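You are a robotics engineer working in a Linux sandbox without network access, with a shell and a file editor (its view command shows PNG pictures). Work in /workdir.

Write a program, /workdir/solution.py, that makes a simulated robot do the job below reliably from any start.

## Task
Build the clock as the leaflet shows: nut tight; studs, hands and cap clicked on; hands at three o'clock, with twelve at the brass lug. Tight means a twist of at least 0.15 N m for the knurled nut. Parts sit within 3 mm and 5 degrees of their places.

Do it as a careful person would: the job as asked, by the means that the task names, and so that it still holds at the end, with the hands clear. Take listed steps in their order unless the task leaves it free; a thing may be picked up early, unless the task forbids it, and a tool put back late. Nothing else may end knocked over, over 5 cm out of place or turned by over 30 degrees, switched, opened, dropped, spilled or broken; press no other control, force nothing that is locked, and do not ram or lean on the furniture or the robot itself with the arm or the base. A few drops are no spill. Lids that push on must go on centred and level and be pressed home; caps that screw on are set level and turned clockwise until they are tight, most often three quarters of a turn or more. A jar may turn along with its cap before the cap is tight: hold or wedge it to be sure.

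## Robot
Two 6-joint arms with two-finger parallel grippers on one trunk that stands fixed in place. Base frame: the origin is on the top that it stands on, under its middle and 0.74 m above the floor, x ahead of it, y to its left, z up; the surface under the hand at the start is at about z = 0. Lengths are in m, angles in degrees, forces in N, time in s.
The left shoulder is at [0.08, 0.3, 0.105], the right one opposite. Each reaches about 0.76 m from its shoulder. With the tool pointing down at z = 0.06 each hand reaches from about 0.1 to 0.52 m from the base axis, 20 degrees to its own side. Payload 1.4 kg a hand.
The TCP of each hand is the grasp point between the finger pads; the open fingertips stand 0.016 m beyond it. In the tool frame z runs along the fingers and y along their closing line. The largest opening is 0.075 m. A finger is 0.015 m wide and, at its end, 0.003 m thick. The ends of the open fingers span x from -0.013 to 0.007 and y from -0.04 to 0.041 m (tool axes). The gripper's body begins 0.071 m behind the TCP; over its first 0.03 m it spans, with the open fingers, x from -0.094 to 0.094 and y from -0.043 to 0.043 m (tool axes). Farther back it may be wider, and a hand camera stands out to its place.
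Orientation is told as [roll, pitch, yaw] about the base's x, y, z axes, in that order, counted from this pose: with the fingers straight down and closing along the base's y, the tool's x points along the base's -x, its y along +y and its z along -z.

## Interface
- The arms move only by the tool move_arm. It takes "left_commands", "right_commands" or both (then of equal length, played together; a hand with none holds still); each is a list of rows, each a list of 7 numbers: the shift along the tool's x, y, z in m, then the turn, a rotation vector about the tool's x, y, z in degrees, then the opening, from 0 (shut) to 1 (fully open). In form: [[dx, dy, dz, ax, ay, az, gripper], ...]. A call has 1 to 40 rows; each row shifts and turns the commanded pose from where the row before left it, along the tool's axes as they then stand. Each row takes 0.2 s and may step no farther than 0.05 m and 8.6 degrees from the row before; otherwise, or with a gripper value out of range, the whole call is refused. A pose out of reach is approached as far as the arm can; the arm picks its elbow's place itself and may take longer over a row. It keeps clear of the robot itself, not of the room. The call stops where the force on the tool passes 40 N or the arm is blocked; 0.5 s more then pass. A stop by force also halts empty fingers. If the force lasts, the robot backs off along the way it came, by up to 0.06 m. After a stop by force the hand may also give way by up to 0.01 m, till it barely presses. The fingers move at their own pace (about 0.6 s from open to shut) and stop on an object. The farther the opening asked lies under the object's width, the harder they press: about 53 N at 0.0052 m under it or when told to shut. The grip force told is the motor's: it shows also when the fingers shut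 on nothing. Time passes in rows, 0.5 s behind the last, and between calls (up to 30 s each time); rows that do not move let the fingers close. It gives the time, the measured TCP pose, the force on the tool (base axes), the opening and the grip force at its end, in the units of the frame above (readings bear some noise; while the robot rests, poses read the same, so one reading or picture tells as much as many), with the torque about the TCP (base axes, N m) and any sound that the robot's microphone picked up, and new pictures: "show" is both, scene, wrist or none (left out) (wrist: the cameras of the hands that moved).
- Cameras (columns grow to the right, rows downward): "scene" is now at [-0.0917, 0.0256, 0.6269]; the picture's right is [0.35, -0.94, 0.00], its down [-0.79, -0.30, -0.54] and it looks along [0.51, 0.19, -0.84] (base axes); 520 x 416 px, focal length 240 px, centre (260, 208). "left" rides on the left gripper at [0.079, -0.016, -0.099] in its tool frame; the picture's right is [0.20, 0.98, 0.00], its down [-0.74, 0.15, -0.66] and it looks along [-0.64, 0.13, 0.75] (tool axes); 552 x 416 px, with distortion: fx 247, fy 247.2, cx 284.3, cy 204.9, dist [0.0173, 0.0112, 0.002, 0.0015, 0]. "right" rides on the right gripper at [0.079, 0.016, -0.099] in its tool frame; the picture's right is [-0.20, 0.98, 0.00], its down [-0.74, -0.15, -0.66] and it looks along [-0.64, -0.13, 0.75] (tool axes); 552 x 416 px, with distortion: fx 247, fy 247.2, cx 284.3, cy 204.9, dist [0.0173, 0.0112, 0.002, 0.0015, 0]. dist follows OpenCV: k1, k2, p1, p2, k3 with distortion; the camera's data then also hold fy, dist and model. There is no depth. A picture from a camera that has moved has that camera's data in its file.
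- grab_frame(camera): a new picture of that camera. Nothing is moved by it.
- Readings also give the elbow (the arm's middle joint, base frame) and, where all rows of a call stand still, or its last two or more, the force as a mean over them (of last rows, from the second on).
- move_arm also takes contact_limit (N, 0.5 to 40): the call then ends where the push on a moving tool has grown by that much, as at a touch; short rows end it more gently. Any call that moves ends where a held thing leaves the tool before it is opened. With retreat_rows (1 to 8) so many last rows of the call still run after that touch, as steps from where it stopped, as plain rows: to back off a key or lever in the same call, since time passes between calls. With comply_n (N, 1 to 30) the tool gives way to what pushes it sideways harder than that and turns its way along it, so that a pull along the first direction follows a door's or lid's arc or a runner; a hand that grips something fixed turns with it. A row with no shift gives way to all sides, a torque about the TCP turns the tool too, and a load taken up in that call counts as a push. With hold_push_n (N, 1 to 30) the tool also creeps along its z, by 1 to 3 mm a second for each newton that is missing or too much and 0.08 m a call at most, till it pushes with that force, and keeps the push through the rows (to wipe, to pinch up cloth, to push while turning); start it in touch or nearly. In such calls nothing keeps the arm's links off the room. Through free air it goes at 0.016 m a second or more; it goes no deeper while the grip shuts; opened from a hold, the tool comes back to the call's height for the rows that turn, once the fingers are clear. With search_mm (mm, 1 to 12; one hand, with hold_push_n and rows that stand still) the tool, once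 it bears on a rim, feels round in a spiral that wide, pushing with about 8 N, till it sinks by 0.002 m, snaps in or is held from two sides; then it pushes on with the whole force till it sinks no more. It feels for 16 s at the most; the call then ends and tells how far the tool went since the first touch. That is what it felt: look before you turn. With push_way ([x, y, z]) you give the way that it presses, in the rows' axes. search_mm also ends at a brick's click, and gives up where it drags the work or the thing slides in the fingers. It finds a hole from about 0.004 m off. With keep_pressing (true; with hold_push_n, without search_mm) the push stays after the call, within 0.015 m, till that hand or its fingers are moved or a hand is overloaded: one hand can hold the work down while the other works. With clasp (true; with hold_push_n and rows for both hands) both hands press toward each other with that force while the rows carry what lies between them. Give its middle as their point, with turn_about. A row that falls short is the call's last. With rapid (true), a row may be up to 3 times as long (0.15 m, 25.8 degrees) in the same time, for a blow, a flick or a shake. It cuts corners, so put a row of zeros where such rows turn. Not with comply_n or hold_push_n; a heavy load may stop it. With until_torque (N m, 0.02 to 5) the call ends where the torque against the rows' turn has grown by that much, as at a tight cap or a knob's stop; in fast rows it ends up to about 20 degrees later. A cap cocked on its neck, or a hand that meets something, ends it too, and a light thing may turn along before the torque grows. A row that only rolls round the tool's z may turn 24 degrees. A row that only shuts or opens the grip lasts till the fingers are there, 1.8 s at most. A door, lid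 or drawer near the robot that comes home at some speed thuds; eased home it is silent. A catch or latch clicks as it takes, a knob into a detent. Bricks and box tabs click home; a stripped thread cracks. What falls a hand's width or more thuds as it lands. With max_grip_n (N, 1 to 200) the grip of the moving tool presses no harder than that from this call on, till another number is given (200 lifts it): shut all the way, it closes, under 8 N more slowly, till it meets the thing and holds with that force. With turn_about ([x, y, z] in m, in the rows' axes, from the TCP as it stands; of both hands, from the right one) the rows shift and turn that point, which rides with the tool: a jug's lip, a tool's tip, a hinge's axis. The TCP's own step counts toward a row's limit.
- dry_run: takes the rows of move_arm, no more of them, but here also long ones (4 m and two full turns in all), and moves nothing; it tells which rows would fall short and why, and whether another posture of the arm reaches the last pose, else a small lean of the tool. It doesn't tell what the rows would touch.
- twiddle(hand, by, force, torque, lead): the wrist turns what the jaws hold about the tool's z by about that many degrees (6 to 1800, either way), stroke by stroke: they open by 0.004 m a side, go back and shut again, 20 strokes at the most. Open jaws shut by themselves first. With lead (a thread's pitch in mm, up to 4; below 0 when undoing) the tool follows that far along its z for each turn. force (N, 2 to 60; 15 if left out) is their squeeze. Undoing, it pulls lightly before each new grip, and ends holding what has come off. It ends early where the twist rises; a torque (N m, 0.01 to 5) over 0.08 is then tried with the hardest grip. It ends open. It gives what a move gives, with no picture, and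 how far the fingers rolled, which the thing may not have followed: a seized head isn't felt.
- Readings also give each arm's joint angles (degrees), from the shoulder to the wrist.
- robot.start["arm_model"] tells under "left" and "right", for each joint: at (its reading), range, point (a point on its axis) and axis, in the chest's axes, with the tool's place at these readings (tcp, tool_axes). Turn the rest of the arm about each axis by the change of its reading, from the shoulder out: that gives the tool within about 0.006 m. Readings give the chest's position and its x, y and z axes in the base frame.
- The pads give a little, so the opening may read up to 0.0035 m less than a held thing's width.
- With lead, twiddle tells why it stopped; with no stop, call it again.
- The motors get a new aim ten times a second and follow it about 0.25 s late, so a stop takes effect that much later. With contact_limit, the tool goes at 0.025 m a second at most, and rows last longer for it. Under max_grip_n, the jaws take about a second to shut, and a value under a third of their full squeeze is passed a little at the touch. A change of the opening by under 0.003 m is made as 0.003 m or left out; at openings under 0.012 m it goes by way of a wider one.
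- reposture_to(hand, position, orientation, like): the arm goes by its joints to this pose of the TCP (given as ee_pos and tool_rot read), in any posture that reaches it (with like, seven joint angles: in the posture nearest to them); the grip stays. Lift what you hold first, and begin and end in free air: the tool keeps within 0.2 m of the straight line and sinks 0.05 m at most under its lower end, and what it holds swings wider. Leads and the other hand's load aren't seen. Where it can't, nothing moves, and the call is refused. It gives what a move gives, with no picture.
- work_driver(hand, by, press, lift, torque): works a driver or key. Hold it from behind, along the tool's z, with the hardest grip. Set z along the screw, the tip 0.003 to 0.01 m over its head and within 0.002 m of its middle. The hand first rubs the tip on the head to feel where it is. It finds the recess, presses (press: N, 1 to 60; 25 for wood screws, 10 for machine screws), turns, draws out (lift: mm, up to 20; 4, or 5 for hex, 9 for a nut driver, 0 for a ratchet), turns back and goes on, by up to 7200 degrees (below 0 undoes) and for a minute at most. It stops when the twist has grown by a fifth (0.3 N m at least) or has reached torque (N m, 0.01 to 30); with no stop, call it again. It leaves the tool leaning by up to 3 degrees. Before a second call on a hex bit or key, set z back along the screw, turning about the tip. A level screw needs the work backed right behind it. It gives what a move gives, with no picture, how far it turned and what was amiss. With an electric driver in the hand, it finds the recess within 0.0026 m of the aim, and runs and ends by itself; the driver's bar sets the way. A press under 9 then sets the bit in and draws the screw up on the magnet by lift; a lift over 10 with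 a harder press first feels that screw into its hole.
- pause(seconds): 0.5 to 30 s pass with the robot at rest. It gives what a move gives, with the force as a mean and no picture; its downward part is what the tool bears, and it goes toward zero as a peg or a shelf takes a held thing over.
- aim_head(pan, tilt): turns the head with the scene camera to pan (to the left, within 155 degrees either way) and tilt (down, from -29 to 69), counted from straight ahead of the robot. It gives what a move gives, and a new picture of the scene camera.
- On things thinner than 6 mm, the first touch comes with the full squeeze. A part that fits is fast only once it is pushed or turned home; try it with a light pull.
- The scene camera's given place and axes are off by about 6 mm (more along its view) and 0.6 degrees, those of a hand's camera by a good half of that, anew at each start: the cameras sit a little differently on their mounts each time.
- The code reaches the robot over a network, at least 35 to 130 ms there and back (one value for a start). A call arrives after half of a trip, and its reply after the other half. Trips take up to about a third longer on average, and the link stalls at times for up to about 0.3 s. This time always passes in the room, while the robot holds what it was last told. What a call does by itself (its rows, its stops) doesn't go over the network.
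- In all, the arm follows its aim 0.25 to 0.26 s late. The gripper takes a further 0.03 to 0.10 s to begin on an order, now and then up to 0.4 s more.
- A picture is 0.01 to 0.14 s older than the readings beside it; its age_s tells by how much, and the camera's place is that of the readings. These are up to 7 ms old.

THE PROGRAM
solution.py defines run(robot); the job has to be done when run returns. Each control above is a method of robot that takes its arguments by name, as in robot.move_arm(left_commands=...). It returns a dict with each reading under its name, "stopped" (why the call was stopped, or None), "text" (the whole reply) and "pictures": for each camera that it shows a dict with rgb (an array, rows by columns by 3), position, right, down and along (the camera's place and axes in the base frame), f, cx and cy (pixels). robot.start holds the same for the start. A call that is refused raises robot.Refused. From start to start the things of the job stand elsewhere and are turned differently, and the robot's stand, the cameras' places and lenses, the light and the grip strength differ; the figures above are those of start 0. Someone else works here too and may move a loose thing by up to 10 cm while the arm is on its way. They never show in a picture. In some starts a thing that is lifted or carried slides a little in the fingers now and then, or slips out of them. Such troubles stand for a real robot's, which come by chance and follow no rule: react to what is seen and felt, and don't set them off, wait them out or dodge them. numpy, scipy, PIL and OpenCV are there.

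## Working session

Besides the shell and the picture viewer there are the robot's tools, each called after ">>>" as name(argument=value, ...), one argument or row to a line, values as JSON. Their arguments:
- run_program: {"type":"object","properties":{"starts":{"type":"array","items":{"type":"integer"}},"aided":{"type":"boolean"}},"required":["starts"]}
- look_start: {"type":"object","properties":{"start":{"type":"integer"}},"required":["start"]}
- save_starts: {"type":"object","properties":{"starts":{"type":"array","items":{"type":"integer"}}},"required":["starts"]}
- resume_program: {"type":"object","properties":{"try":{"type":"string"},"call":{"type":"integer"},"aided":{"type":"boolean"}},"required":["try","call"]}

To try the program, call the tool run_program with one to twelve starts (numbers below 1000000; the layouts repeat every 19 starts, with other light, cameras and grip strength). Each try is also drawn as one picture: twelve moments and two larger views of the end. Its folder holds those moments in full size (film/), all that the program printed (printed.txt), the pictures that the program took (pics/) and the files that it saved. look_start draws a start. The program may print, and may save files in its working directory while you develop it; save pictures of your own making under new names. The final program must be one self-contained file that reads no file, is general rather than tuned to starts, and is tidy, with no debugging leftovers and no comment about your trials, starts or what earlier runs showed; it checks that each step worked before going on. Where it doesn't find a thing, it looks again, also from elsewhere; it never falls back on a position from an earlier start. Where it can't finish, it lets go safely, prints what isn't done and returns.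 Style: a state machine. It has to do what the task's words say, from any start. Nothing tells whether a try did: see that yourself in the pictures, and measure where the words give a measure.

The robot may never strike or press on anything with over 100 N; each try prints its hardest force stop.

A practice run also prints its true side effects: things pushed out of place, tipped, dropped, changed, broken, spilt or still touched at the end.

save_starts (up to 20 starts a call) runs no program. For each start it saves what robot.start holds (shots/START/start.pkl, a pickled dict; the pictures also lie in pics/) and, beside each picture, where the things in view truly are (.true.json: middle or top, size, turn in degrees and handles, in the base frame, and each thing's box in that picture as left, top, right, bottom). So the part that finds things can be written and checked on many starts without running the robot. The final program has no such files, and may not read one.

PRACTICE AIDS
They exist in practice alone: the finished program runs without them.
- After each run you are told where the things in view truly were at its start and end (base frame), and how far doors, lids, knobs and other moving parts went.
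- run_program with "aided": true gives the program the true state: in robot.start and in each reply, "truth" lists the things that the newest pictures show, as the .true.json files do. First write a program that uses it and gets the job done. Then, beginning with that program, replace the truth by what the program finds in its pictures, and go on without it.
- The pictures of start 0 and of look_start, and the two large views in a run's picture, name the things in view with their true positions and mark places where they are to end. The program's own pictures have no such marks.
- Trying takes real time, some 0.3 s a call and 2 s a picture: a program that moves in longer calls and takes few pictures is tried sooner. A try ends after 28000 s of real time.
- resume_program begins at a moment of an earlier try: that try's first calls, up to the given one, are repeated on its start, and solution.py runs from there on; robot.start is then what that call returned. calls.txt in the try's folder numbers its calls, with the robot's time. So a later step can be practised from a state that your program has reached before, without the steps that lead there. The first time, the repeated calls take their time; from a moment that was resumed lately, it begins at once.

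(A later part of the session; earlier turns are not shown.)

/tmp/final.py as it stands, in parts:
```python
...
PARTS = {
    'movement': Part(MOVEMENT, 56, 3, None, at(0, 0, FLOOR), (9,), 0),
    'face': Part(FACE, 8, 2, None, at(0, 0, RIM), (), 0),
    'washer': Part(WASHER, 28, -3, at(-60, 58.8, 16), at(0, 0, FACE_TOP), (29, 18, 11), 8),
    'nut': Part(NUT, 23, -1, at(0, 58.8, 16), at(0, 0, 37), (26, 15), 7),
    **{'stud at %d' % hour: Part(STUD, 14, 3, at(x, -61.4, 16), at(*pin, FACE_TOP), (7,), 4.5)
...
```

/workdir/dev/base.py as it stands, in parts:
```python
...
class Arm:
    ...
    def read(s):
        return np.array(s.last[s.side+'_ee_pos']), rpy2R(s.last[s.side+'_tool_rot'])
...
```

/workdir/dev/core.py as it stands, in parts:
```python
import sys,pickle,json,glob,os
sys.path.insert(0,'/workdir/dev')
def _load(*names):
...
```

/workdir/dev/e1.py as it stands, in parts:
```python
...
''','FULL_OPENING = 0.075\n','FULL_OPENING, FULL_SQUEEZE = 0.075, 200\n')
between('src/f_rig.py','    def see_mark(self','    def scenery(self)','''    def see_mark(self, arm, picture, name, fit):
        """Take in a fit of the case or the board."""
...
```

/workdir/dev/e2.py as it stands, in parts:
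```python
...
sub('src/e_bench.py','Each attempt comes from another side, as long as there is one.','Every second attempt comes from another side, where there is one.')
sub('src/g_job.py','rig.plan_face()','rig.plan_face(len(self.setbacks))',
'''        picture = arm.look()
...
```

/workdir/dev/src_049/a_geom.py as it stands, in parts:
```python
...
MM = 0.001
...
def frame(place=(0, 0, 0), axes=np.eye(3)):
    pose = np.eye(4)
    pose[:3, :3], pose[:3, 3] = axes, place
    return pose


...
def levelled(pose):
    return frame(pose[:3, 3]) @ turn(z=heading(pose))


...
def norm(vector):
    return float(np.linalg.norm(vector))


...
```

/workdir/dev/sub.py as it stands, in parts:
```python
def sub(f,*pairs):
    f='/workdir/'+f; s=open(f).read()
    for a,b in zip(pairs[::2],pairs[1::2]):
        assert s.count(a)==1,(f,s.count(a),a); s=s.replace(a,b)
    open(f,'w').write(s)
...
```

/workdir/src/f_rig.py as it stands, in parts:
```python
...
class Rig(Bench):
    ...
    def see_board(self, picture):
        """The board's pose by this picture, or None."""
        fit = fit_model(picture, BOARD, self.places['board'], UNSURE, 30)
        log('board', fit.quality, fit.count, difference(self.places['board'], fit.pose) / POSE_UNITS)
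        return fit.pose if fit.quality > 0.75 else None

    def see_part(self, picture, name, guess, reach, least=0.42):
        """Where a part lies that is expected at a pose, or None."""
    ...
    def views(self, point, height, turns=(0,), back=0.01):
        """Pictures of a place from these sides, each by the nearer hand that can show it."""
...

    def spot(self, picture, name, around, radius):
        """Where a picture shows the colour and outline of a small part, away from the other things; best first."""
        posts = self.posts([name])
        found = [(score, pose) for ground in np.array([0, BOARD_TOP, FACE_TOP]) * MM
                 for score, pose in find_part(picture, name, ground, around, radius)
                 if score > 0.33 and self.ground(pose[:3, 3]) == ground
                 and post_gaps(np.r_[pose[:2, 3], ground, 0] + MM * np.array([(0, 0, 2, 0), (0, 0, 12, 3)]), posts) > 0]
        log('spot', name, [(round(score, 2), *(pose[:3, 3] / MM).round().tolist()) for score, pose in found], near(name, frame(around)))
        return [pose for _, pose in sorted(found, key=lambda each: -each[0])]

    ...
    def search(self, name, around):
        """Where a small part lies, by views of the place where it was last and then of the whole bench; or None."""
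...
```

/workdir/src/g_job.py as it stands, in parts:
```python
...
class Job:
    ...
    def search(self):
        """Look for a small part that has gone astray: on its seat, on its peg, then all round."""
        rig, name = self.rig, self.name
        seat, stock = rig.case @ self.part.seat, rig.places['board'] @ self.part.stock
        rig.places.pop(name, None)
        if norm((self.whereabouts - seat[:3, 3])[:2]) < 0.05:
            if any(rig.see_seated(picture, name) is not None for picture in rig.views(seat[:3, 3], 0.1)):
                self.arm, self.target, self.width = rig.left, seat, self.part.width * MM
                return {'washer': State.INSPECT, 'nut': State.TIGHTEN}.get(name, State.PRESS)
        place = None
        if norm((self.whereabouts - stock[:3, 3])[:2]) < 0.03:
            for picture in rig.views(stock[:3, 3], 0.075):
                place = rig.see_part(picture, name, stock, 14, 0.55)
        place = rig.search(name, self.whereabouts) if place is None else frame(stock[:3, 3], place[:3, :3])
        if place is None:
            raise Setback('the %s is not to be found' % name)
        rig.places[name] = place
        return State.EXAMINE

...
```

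```bash
cd /workdir && cat > /tmp/fix.py <<'EOF'
import sys; sys.path.insert(0,'/workdir/dev')
from sub import *
sub('src/g_job.py',
'''        place = None
        if norm((self.whereabouts - stock[:3, 3])[:2]) < 0.03:
            for picture in rig.views(stock[:3, 3], 0.075):
                place = rig.see_part(picture, name, stock, 14, 0.55)
        place = rig.search(name, self.whereabouts) if place is None else frame(stock[:3, 3], place[:3, :3])
        if place is None:
''','''        place = rig.see_on_peg(name) if norm((self.whereabouts - stock[:3, 3])[:2]) < 0.03 else None
        if place is None:
            place = rig.search(name, self.whereabouts)
        if place is None:
''')
sub('src/f_rig.py',
'''    def spot(self, picture, name, around, radius):
''','''    def see_on_peg(self, name):
        """The pose of a part that still sits on its peg, or None."""
        stock = self.places['board'] @ PARTS[name].stock
        for picture in self.views(stock[:3, 3], 0.075):
            board = self.see_board(picture)
            peg = stock if board is None else levelled(board @ PARTS[name].stock)
            place = self.see_part(picture, name, peg, 14, 0.55)
            log('on peg', name, board is not None, None if place is None else (place - peg)[:2, 3] / MM)
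            if place is not None and norm((place - peg)[:2, 3]) < (9 if board is None else 5) * MM:
                return frame(stock[:3, 3], place[:3, :3])
        return None

    def spot(self, picture, name, around, radius):
''')
EOF
python /tmp/fix.py && python dev/final.py /tmp/cand.py && cat src/a_geom.py src/d_arm.py
```

```text
once: []
2032 lines
"""Builds the clock: movement, face, washer, nut, four studs, hour hand, minute hand and cap, in this order.

The head camera finds the large things roughly. The hand cameras then fit models of the parts to their pictures;
this also shows how the arms' readings are off. Each part is picked up, carried to the case, set on by sight and
by feel, made fast, and looked at before the next one is taken. `Job` is the state machine that does this.
"""
from collections import namedtuple
from contextlib import suppress
from enum import Enum, auto
from itertools import chain, product

import cv2
import numpy as np
from scipy.spatial.transform import Rotation

MM = 0.001
DEG = np.pi / 180
UP = np.array([0, 0, 1.0])
TOOL_DOWN = np.diag([-1.0, 1.0, -1.0])


# ---------------------------------------------------------------- geometry

def rotation(vector):
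    return cv2.Rodrigues(np.asarray(vector, float))[0]


def rotation_vector(matrix):
    return Rotation.from_matrix(matrix[:3, :3]).as_rotvec()


def frame(place=(0, 0, 0), axes=np.eye(3)):
    pose = np.eye(4)
    pose[:3, :3], pose[:3, 3] = axes, place
    return pose


def shift(x=0.0, y=0.0, z=0.0):
    return frame((x, y, z))


def turn(x=0.0, y=0.0, z=0.0):
    return frame(axes=rotation((x, y, z)))


def at(x, y, z=0.0, yaw=0.0):
    """A level pose, given in mm and degrees."""
    return shift(x * MM, y * MM, z * MM) @ turn(z=yaw * DEG)


def inverse(pose):
    return frame(-pose[:3, :3].T @ pose[:3, 3], pose[:3, :3].T)


def carry(pose, points):
    return np.asarray(points, float) @ pose[:3, :3].T + pose[:3, 3]


def nudge(pose, step):
    """The pose shifted by step[:3] and turned by step[3:], both in its own axes."""
    return pose @ frame(step[:3], rotation(step[3:]))


def difference(start, end):
    """The step that nudges start to end."""
    between = inverse(start) @ end
    return np.r_[between[:3, 3], rotation_vector(between)]


def heading(pose):
    return np.arctan2(pose[1, 0], pose[0, 0])


def tilt(pose):
    return float(np.arccos(np.clip(pose[2, 2], -1, 1)))


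def levelled(pose):
    return frame(pose[:3, 3]) @ turn(z=heading(pose))


def level(yaw):
    return np.array([np.cos(yaw), np.sin(yaw), 0.0])


def wrap(angle, period=2 * np.pi):
    return (angle + period / 2) % period - period / 2


def norm(vector):
    return float(np.linalg.norm(vector))


def post_gaps(balls, posts):
    """The least distance between balls (x, y, z, radius) and upright cylinders (x, y, radius, top)."""
    across = np.linalg.norm(balls[:, None, :2] - posts[:, :2], axis=2) - posts[:, 2]
    above = balls[:, 2:3] - posts[:, 3]
    return (np.hypot(np.maximum(across, 0), np.maximum(above, 0)) - balls[:, 3:]).min(initial=1)


def ball_gaps(balls, others):
    return (np.linalg.norm(balls[:, None, :3] - others[:, :3], axis=2) - balls[:, 3:] - others[:, 3]).min()


def square_up(columns):
    u, _, vt = np.linalg.svd(np.array(columns, float).T)
    return u @ vt


# ---------------------------------------------------------------- the arms and their calibration

POSE_UNITS = np.array([MM, MM, MM, DEG, DEG, DEG])
ROW_GRAIN = [0.1, 0.1, 0.1, 0.01, 0.01, 0.01] * POSE_UNITS  # the robot rounds its rows to this
FULL_OPENING, GENTLE_SQUEEZE, FULL_SQUEEZE = 0.075, 12, 200
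ROLLS = np.array(sorted(range(-105, 106, 15), key=abs)) * DEG

Hull = namedtuple('Hull', 'hand forearm upper')


class Setback(Exception):
    """A step has not worked out; the message tells what was seen or felt."""


class OutOfReach(Setback):
    """An arm has not gone all the way to a pose."""


def upright(tip, yaw, lean=0.0):
    """The tool pose with the fingertips at tip, the camera looking along yaw, the fingers leaning that way."""
    return frame(tip) @ turn(z=yaw) @ turn(y=-lean) @ frame(axes=TOOL_DOWN) @ shift(z=-FINGERTIP * MM)


def leaning(tool, yaw, lean):
    """A tool pose tipped about the fingertips, so that the fingers point more along yaw."""
    return frame(tip_of(tool)) @ turn(*(-lean * level(yaw + np.pi / 2))) @ frame(-tip_of(tool)) @ tool


def sideways(tip, yaw, dip, side):
    """The tool pose with one finger above the other, pointing along yaw and down by dip."""
    return upright(tip, yaw, np.pi / 2 - dip) @ turn(z=side * np.pi / 2)


def rim_pinch(face, yaw, dip, side, opening=32 * MM):
    """The tool pose with the fingers above and below the rim of the face, pointing at its middle."""
    radius, height = 69 * MM - opening / 2 * np.sin(dip), (4 - 8 * np.tan(dip)) * MM
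    return sideways(face[:3, 3] + height * UP - radius * level(yaw), yaw, dip, side)


def rim_raised(face, yaw, dip, side):
    """The same with the rim raised and the hand more level, so that the fingers lie flat on the tipped face."""
    raised = frame(0.002 * level(yaw) + 0.028 * UP) @ face
    return rim_pinch(raised, yaw, max(dip - 11 * DEG, 12 * DEG), side, 18 * MM)


def tip_of(tool):
    return carry(tool, (0, 0, FINGERTIP * MM))


class Arm:
    """One arm. Poses are true poses: `errors` holds what is known of how its readings are off
    (six joint offsets, a shift of the whole arm, and the shift and turn of its camera's mount)."""

    ERROR_SPREAD = np.r_[np.array([0.6, 0.7, 0.7, 3, 3, 3]) * DEG, [4 * MM] * 6, [0.4 * DEG] * 3]
    STIFFNESS = np.array([80, 80, 80, 10, 10, 10])
    WRIST = np.array([-44, 0, -166]) * MM
    HAND = np.array([(-12, 0, -25, 24), (-25, 0, -55, 34), (-30, 0, -85, 40), (-60, 0, -85, 40), (-44, 0, -130, 38),
                     (-44, 0, -170, 45), (30, 0, -110, 25), (80, 0, -105, 30)]) * MM

    def __init__(self, robot, side):
        self.robot, self.side, self.reply = robot, side, robot.start
        model, chest = robot.start['arm_model'][side], np.array(robot.start['chest position'])
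        self.real = [i for i, axis in enumerate(model['axis']) if norm(axis) > 0.5]
        self.first = np.radians(model['at'])[self.real]
        self.limits = np.radians(model['range'])[self.real]
        self.pivots = np.array(model['point'])[self.real] + chest
        self.axes = np.array([np.array(model['axis'][i]) / norm(model['axis'][i]) for i in self.real])
        self.first_tool = frame(np.array(model['tcp']) + chest, square_up(model['tool_axes']))
        self.mount = inverse(self.read_tool()) @ Picture(robot.start['pictures'][side]).pose
        self.errors = np.zeros(15)
        self.aim = self.read_tool()
        self.trim = np.zeros(6)
        self.grip = 1.0
        self.load = (0.0, np.zeros(3))
        self.clicked = False
        self.joints = self.first
        self._note(robot.start)

    # -- kinematics

    def _links(self, joints):
        axes, place = np.eye(3), np.zeros(3)
        pivots, directions = np.empty((6, 3)), np.empty((6, 3))
        for i in range(6):
            pivots[i], directions[i] = axes @ self.pivots[i] + place, axes @ self.axes[i]
            axes = axes @ rotation(self.axes[i] * (joints[i] - self.first[i]))
            place = pivots[i] - axes @ self.pivots[i]
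        return frame(place, axes) @ self.first_tool, pivots, directions

    def chain(self, joints):
        """The tool pose at these joint angles, and the Jacobian."""
        tool, pivots, directions = self._links(joints)
        return tool, np.vstack([np.cross(directions, tool[:3, 3] - pivots).T, directions.T])

    def hull(self, joints):
        """Balls (x, y, z, radius) that fill the hand with its wrist, the forearm and the upper arm."""
        offsets, moved = self._offsets(joints, self.errors)
        tool, pivots, _ = self._links(joints + offsets)
        hand = np.vstack([np.c_[carry(tool, self.HAND[:, :3]), self.HAND[:, 3]], (*pivots[4], 0.045)])
        links = [np.c_[np.linspace(pivots[i], pivots[i - 1], 6), [0.045] * 6] for i in (3, 2)]
        return Hull(*(balls + np.r_[moved, 0] for balls in (hand, *links)))

    def unchain(self, tool, joints):
        """Joint angles near the given ones that give this tool pose, or None."""
        for _ in range(25):
            now, jacobian = self.chain(joints)
            miss = np.r_[tool[:3, 3] - now[:3, 3], rotation_vector(tool @ now.T)]
            if np.abs(miss).max() < 2e-5:
                return joints
            step = jacobian.T @ np.linalg.solve(jacobian @ jacobian.T + 1e-6 * np.eye(6), miss)
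            joints = joints + step * min(1, 0.4 / np.abs(step).max())
        return None

    def _offsets(self, joints, errors):
        """Joint offsets, with the wrist's sag under the gripper's weight, and the arm's shift."""
        tool, jacobian = self.chain(joints)
        lever = -(jacobian[2] + np.cross(jacobian[3:].T, tool[:3, :3] @ (-0.044, 0, -0.1))[:, 2])
        sag = np.array([0, 0, 0, 0.1, 0.05, 0]) * lever
        drift = self.chain(self.first + errors[:6])[0][:3, 3] - self.first_tool[:3, 3]
        return errors[:6] + sag, errors[6:9] - drift

    def tool_at(self, joints, errors=None):
        offsets, moved = self._offsets(joints, self.errors if errors is None else errors)
        return frame(moved) @ self.chain(joints + offsets)[0]

    def camera_at(self, joints, errors):
        return self.tool_at(joints, errors) @ nudge(np.eye(4), errors[9:]) @ self.mount

    def solve(self, tool, seed=None):
        """The joint readings at which the tool truly has this pose, or None."""
        joints = self.joints if seed is None else seed
        for _ in range(2):
            offsets, moved = self._offsets(joints, self.errors)
            joints = self.unchain(frame(-moved) @ tool, joints + offsets)
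            if joints is None:
                return None
            joints = joints - offsets
        return joints

    def margin(self, joints):
        """How far the joints are from their nearest limit, both as they read and as they truly stand."""
        if joints is None:
            return -np.pi
        both = np.array([joints, joints + self.errors[:6]])
        return float(np.minimum(both - self.limits[:, 0], self.limits[:, 1] - both).min())

    def leeway(self, joints):
        """The same for planning: the elbow is to stay bent, since an arm stretched out sways."""
        return -np.pi if joints is None else min(self.margin(joints), joints[2] - 27 * DEG)

    def bearing(self, point):
        return float(np.arctan2(point[1] - self.pivots[0, 1], point[0] - self.pivots[0, 0]))

    def posture(self, tool):
        """The joint readings for a pose, with the elbow up."""
        bearing = self.bearing(carry(tool, self.WRIST))
        local = rotation((0, 0, -bearing)) @ tool[:3, :3]
        pitch, swerve = np.arctan2(local[0, 2], local[2, 2]) % (2 * np.pi), np.arcsin(np.clip(local[1, 2], -1, 1))
        roll = heading(rotation((swerve, 0, 0)) @ rotation((0, -pitch, 0)) @ local)
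        mirror = np.sign(self.axes[0, 2])
        seed = np.array([mirror * bearing, 0.5, 1.6, pitch - 2.1, np.pi / 2 - mirror * swerve, mirror * roll])
        if abs(roll) > self.limits[5, 1] + 5 * DEG:
            return None
        return self.solve(tool, seed)

    def drawn_in(self, joints):
        """The posture with the same hand, lifted and close to the shoulder."""
        inward = joints.copy()
        inward[1:4] = 7 * DEG, 93 * DEG, joints[1:4].sum() - 100 * DEG
        return np.clip(inward, self.limits[:, 0] + 4 * DEG, self.limits[:, 1] - 4 * DEG)

    # -- readings

    def read_tool(self):
        angles = Rotation.from_euler('xyz', self.reply[self.side + '_tool_rot'], degrees=True)
        return frame(self.reply[self.side + '_ee_pos'], angles.as_matrix() @ TOOL_DOWN)

    def _note(self, reply):
        self.reply = reply
        self.clicked |= any(sound in str(reply.get('heard')) for sound in ('snap', 'click'))
        rough = np.radians(reply[self.side + '_joint angles'])[self.real]
        exact = self.unchain(self.read_tool(), rough)
        self.joints = rough if exact is None else exact

    @property
    def tool(self):
        return self.tool_at(self.joints)

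    def lowest(self, tool):
        """The height of the lowest point of the fingers at a pose."""
        return min(carry(tool, finger.corners)[:, 2].min() for finger in fingertips(self.opening))

    @property
    def opening(self):
        return self.reply[self.side + '_opening']

    @property
    def borne(self):
        """The upward force on the hand."""
        return self.reply[self.side + '_force'][2]

    @property
    def twist(self):
        """The torque on the hand about the upright."""
        return self.reply[self.side + '_ft_torque'][2]

    def look(self):
        picture = Picture(self.robot.grab_frame(camera=self.side)['pictures'][self.side])
        picture.joints, picture.opening = self.joints, self.opening
        return self.locate(picture)

    def locate(self, picture):
        """Place a picture's camera, and the gripper before it, by what is now known of the arm's errors."""
        picture.pose, tool = self.camera_at(picture.joints, self.errors), self.tool_at(picture.joints)
        picture.cover = [carry(tool, piece) for piece in gripper_shape(picture.opening)]
        return picture

    # -- moving

    def _send(self, aims, rest=1, **options):
        """Send the arm through these poses of its readings. False where a torque asked for has ended it."""
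        rows, last = [], self.aim
        for aim in aims:
            step = difference(last, aim)
            pieces = int(max(norm(step[:3]) / 0.045, norm(step[3:]) / (8.4 * DEG))) + 1
            rows += [nudge(last, step * piece / pieces) for piece in range(1, pieces + 1)]
            last = aim
        rows += [last] * rest
        for first in range(0, len(rows), 40):
            commands = []
            for row in rows[first:first + 40]:
                step = np.round(difference(self.aim, row) / ROW_GRAIN) * ROW_GRAIN
                commands.append([*map(float, step[:3]), *map(float, np.degrees(step[3:])), self.grip])
                self.aim = nudge(self.aim, step)
            self._note(self.robot.move_arm(**{self.side + '_commands': commands}, **options))
            stopped = self.reply['stopped']
            if stopped or 'out of reach' in self.reply['text']:
                self.aim = self.read_tool()
                if not stopped:
                    raise OutOfReach('the %s hand cannot reach the place' % self.side)
                if 'torque grew' not in stopped:
                    raise Setback('the %s hand was %s' % (self.side, stopped.split(';')[0]))
                return False
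        return True

    def _aim_for(self, joints, push=0.0):
        """What to command so that the soft joints come to these readings, bearing the load and pressing down."""
        tool, jacobian = self.chain(joints)
        wrench = sum(force * np.r_[UP, np.cross(tool[:3, :3] @ point, UP)]
                     for force, point in (self.load, (-push, (0, 0, FINGERTIP * MM))))
        return self.chain(joints + self.trim + jacobian.T @ wrench / self.STIFFNESS)[0]

    def glide(self, *tools, pace=0.02, push=0.0, **options):
        """Go straight from pose to pose, pace at most in a row; with push, pressing down by that force."""
        joints, aims = self.joints, [self.aim]
        for tool in tools:
            joints = self.solve(tool, joints)
            if self.margin(joints) < 0:
                raise Setback('the %s hand cannot reach the place' % self.side)
            start, step = aims[-1], difference(aims[-1], self._aim_for(joints, push))
            count = int(max(norm(step[:3]) / pace, norm(step[3:]) / (8.3 * DEG))) + 1
            aims += [nudge(start, step * i / count) for i in range(1, count + 1)]
        return self._send(aims[1:], **options)

    def swing(self, *postures):
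        """Go from posture to posture by way of the joints, and no lower than the straight lines between them."""
        aims, self.trim = [], np.zeros(6)
        for start, end in zip((self.joints, *postures), postures):
            ends = self.chain(start)[0], self.chain(end)[0]
            count = int(max(norm(difference(*ends)[:3]) / 0.022, np.abs(end - start).max() / (5.5 * DEG))) + 2
            for share in np.arange(1, count + 1) / count:
                share = share - 0.6 * np.sin(2 * np.pi * share) / (2 * np.pi)
                between = start + (end - start) * share
                tool = self.chain(between)[0]
                dip = ends[0][2, 3] * (1 - share) + ends[1][2, 3] * share - tool[2, 3]
                raised = self.unchain(shift(z=max(0, dip)) @ tool, between)
                aims.append(self._aim_for(raised if self.margin(raised) > 2 * DEG else between))
        self._send(aims, rest=6 if postures[-1][2] < 40 * DEG else 1)

    def correct(self, tool, gain=0.5):
        """Allow from now on for how far the joints' friction has left the tool from this pose."""
        self.trim = np.clip(self.trim + gain * (self.solve(tool) - self.joints), -3 * DEG, 3 * DEG)

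    def settle(self, tool, within=0.6 * MM):
        """Go to a pose close by, again and again until the fingertips are there."""
        for _ in range(6):
            self.glide(tool, pace=0.01, rest=0)
            miss = tip_of(self.tool) - tip_of(tool)
            log('   settle', (miss / MM).round(1))
            if max(norm(miss[:2]), 0.7 * abs(miss[2])) < within:
                return True
            self.correct(tool)
        return False

    def lower(self, tool, heights=(10, 4), within=0.6 * MM):
        """Come down to a pose in steps (mm above it), correcting on the way."""
        for height in heights:
            stop = shift(z=height * MM) @ tool
            self.glide(stop, pace=0.01, rest=0)
            self.correct(stop)
        return self.settle(tool, within)

    def touch(self, tool, deepest):
        """Feel down from a pose in short steps until the hand stalls; tells whether something bears it."""
        heights = []
        for depth in np.arange(0, deepest, 2 * MM):
            self.glide(shift(z=-depth) @ tool, pace=0.003, rest=0)
            stalled = sum(height - self.tool[2, 3] < 0.7 * MM for height in heights)
            heights.append(self.tool[2, 3])
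            log('   touch', depth / MM, (self.tool[2, 3] - tool[2, 3] + depth) / MM, self.reply[self.side + '_force'])
            if stalled and 2 * stalled + self.borne > 6.5:
                return True
        return False

    def rise(self, height):
        """Lift the hand straight up by this much, or as far as the arm reaches."""
        for part in np.arange(height, 0, -0.004):
            tool = shift(z=part) @ self.tool
            if self.margin(self.solve(tool)) > 1.5 * DEG:
                return self.glide(tool, rest=0)
        return False

    def set_grip(self, width, wait=True, squeeze=FULL_SQUEEZE):
        self.grip = float(np.clip(width / FULL_OPENING, 0, 1))
        if wait:
            self._send([], rest=3, max_grip_n=squeeze)

    def holds(self, width):
        return self.grip == 0 and -3.6 * MM < self.opening - width < 1.2 * MM


class Calibration:
    """A Kalman filter over both arms' errors and the places of the things that stand still."""

    def __init__(self, arms):
        self.arms = {arm.side: (arm, slice(15 * i, 15 * i + 15)) for i, arm in enumerate(arms)}
        self.state = np.zeros(30)
        self.doubt = np.diag(np.tile(Arm.ERROR_SPREAD, 2) ** 2)
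        self.marks = {}

    def add_mark(self, name, pose):
        """Start, or start again, to follow a thing that lies flat on the table."""
        if name not in self.marks:
            self.marks[name] = slice(len(self.state), len(self.state) + 3)
            self.state, self.doubt = np.pad(self.state, (0, 3)), np.pad(self.doubt, (0, 3))
        own = self.marks[name]
        self.state[own] = *pose[:2, 3], heading(pose)
        self.doubt[own], self.doubt[:, own] = 0, 0
        self.doubt[own, own] = np.diag([15 * MM, 15 * MM, 4 * DEG]) ** 2

    def loosen(self, name):
        """Allow for a thing having been nudged."""
        self.doubt[self.marks[name], self.marks[name]] += np.diag([2 * MM, 2 * MM, 1.5 * DEG]) ** 2

    def mark(self, name, state=None):
        x, y, yaw = (self.state if state is None else state)[self.marks[name]]
        return shift(x, y) @ turn(z=yaw)

    def _update(self, misfit, noise):
        state = self.state
        for _ in range(2):
            now = misfit(state)
            rates = np.array([misfit(state + 1e-5 * unit) - now for unit in np.eye(len(state))]).T / 1e-5
            spread = rates @ self.doubt @ rates.T + noise
            gain = self.doubt @ rates.T @ np.linalg.inv(spread)
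            surprise = now + rates @ (self.state - state)
            state = self.state - gain @ surprise
        if surprise @ np.linalg.solve(spread, surprise) > 60:
            return False
        self.state, self.doubt = state, self.doubt - gain @ spread @ gain.T
        for arm, own in self.arms.values():
            arm.errors = self.state[own].copy()
        return True

    def saw_mark(self, arm, name, picture, fit):
        own, seen = self.arms[arm.side][1], inverse(picture.pose) @ fit.pose
        noise = np.linalg.inv(fit.weight + np.eye(6)) + np.diag(([0.5, 0.5, 0.3, 0.15, 0.15, 0.2] * POSE_UNITS) ** 2)
        return self._update(lambda state: difference(self.mark(name, state),
                                                     arm.camera_at(picture.joints, state[own]) @ seen), noise)

    def saw_fingers(self, arm, picture, fit):
        own, seen = self.arms[arm.side][1], inverse(picture.pose) @ fit.pose
        noise = 2 * np.linalg.inv(fit.weight[:3, :3] + np.eye(3)) + np.eye(3) * (0.15 * MM) ** 2
        return self._update(lambda state: (nudge(np.eye(4), state[own][9:]) @ arm.mount @ seen)[:3, 3], noise)
```

```bash
cd /workdir && python dev/final.py && cp solution.py dev/final_051.py && rm -rf dev/src_051 && cp -r src dev/src_051 && grep -n "log\b\|log(\|truth\|open(" solution.py; python -c "import ast;ast.parse(open('solution.py').read())" && echo ok
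```

```text
once: []
2032 lines
129:        tint = np.log(pixels[:, [0, 2]] / pixels[:, [1]])
193:    lighter = np.clip(np.log(inner.sum() / outer.sum()), -1, 1)
495:    red, blue, light = np.log(rgb[..., 0] / rgb[..., 1]), np.log(rgb[..., 2] / rgb[..., 1]), rgb.mean(2)
ok
```

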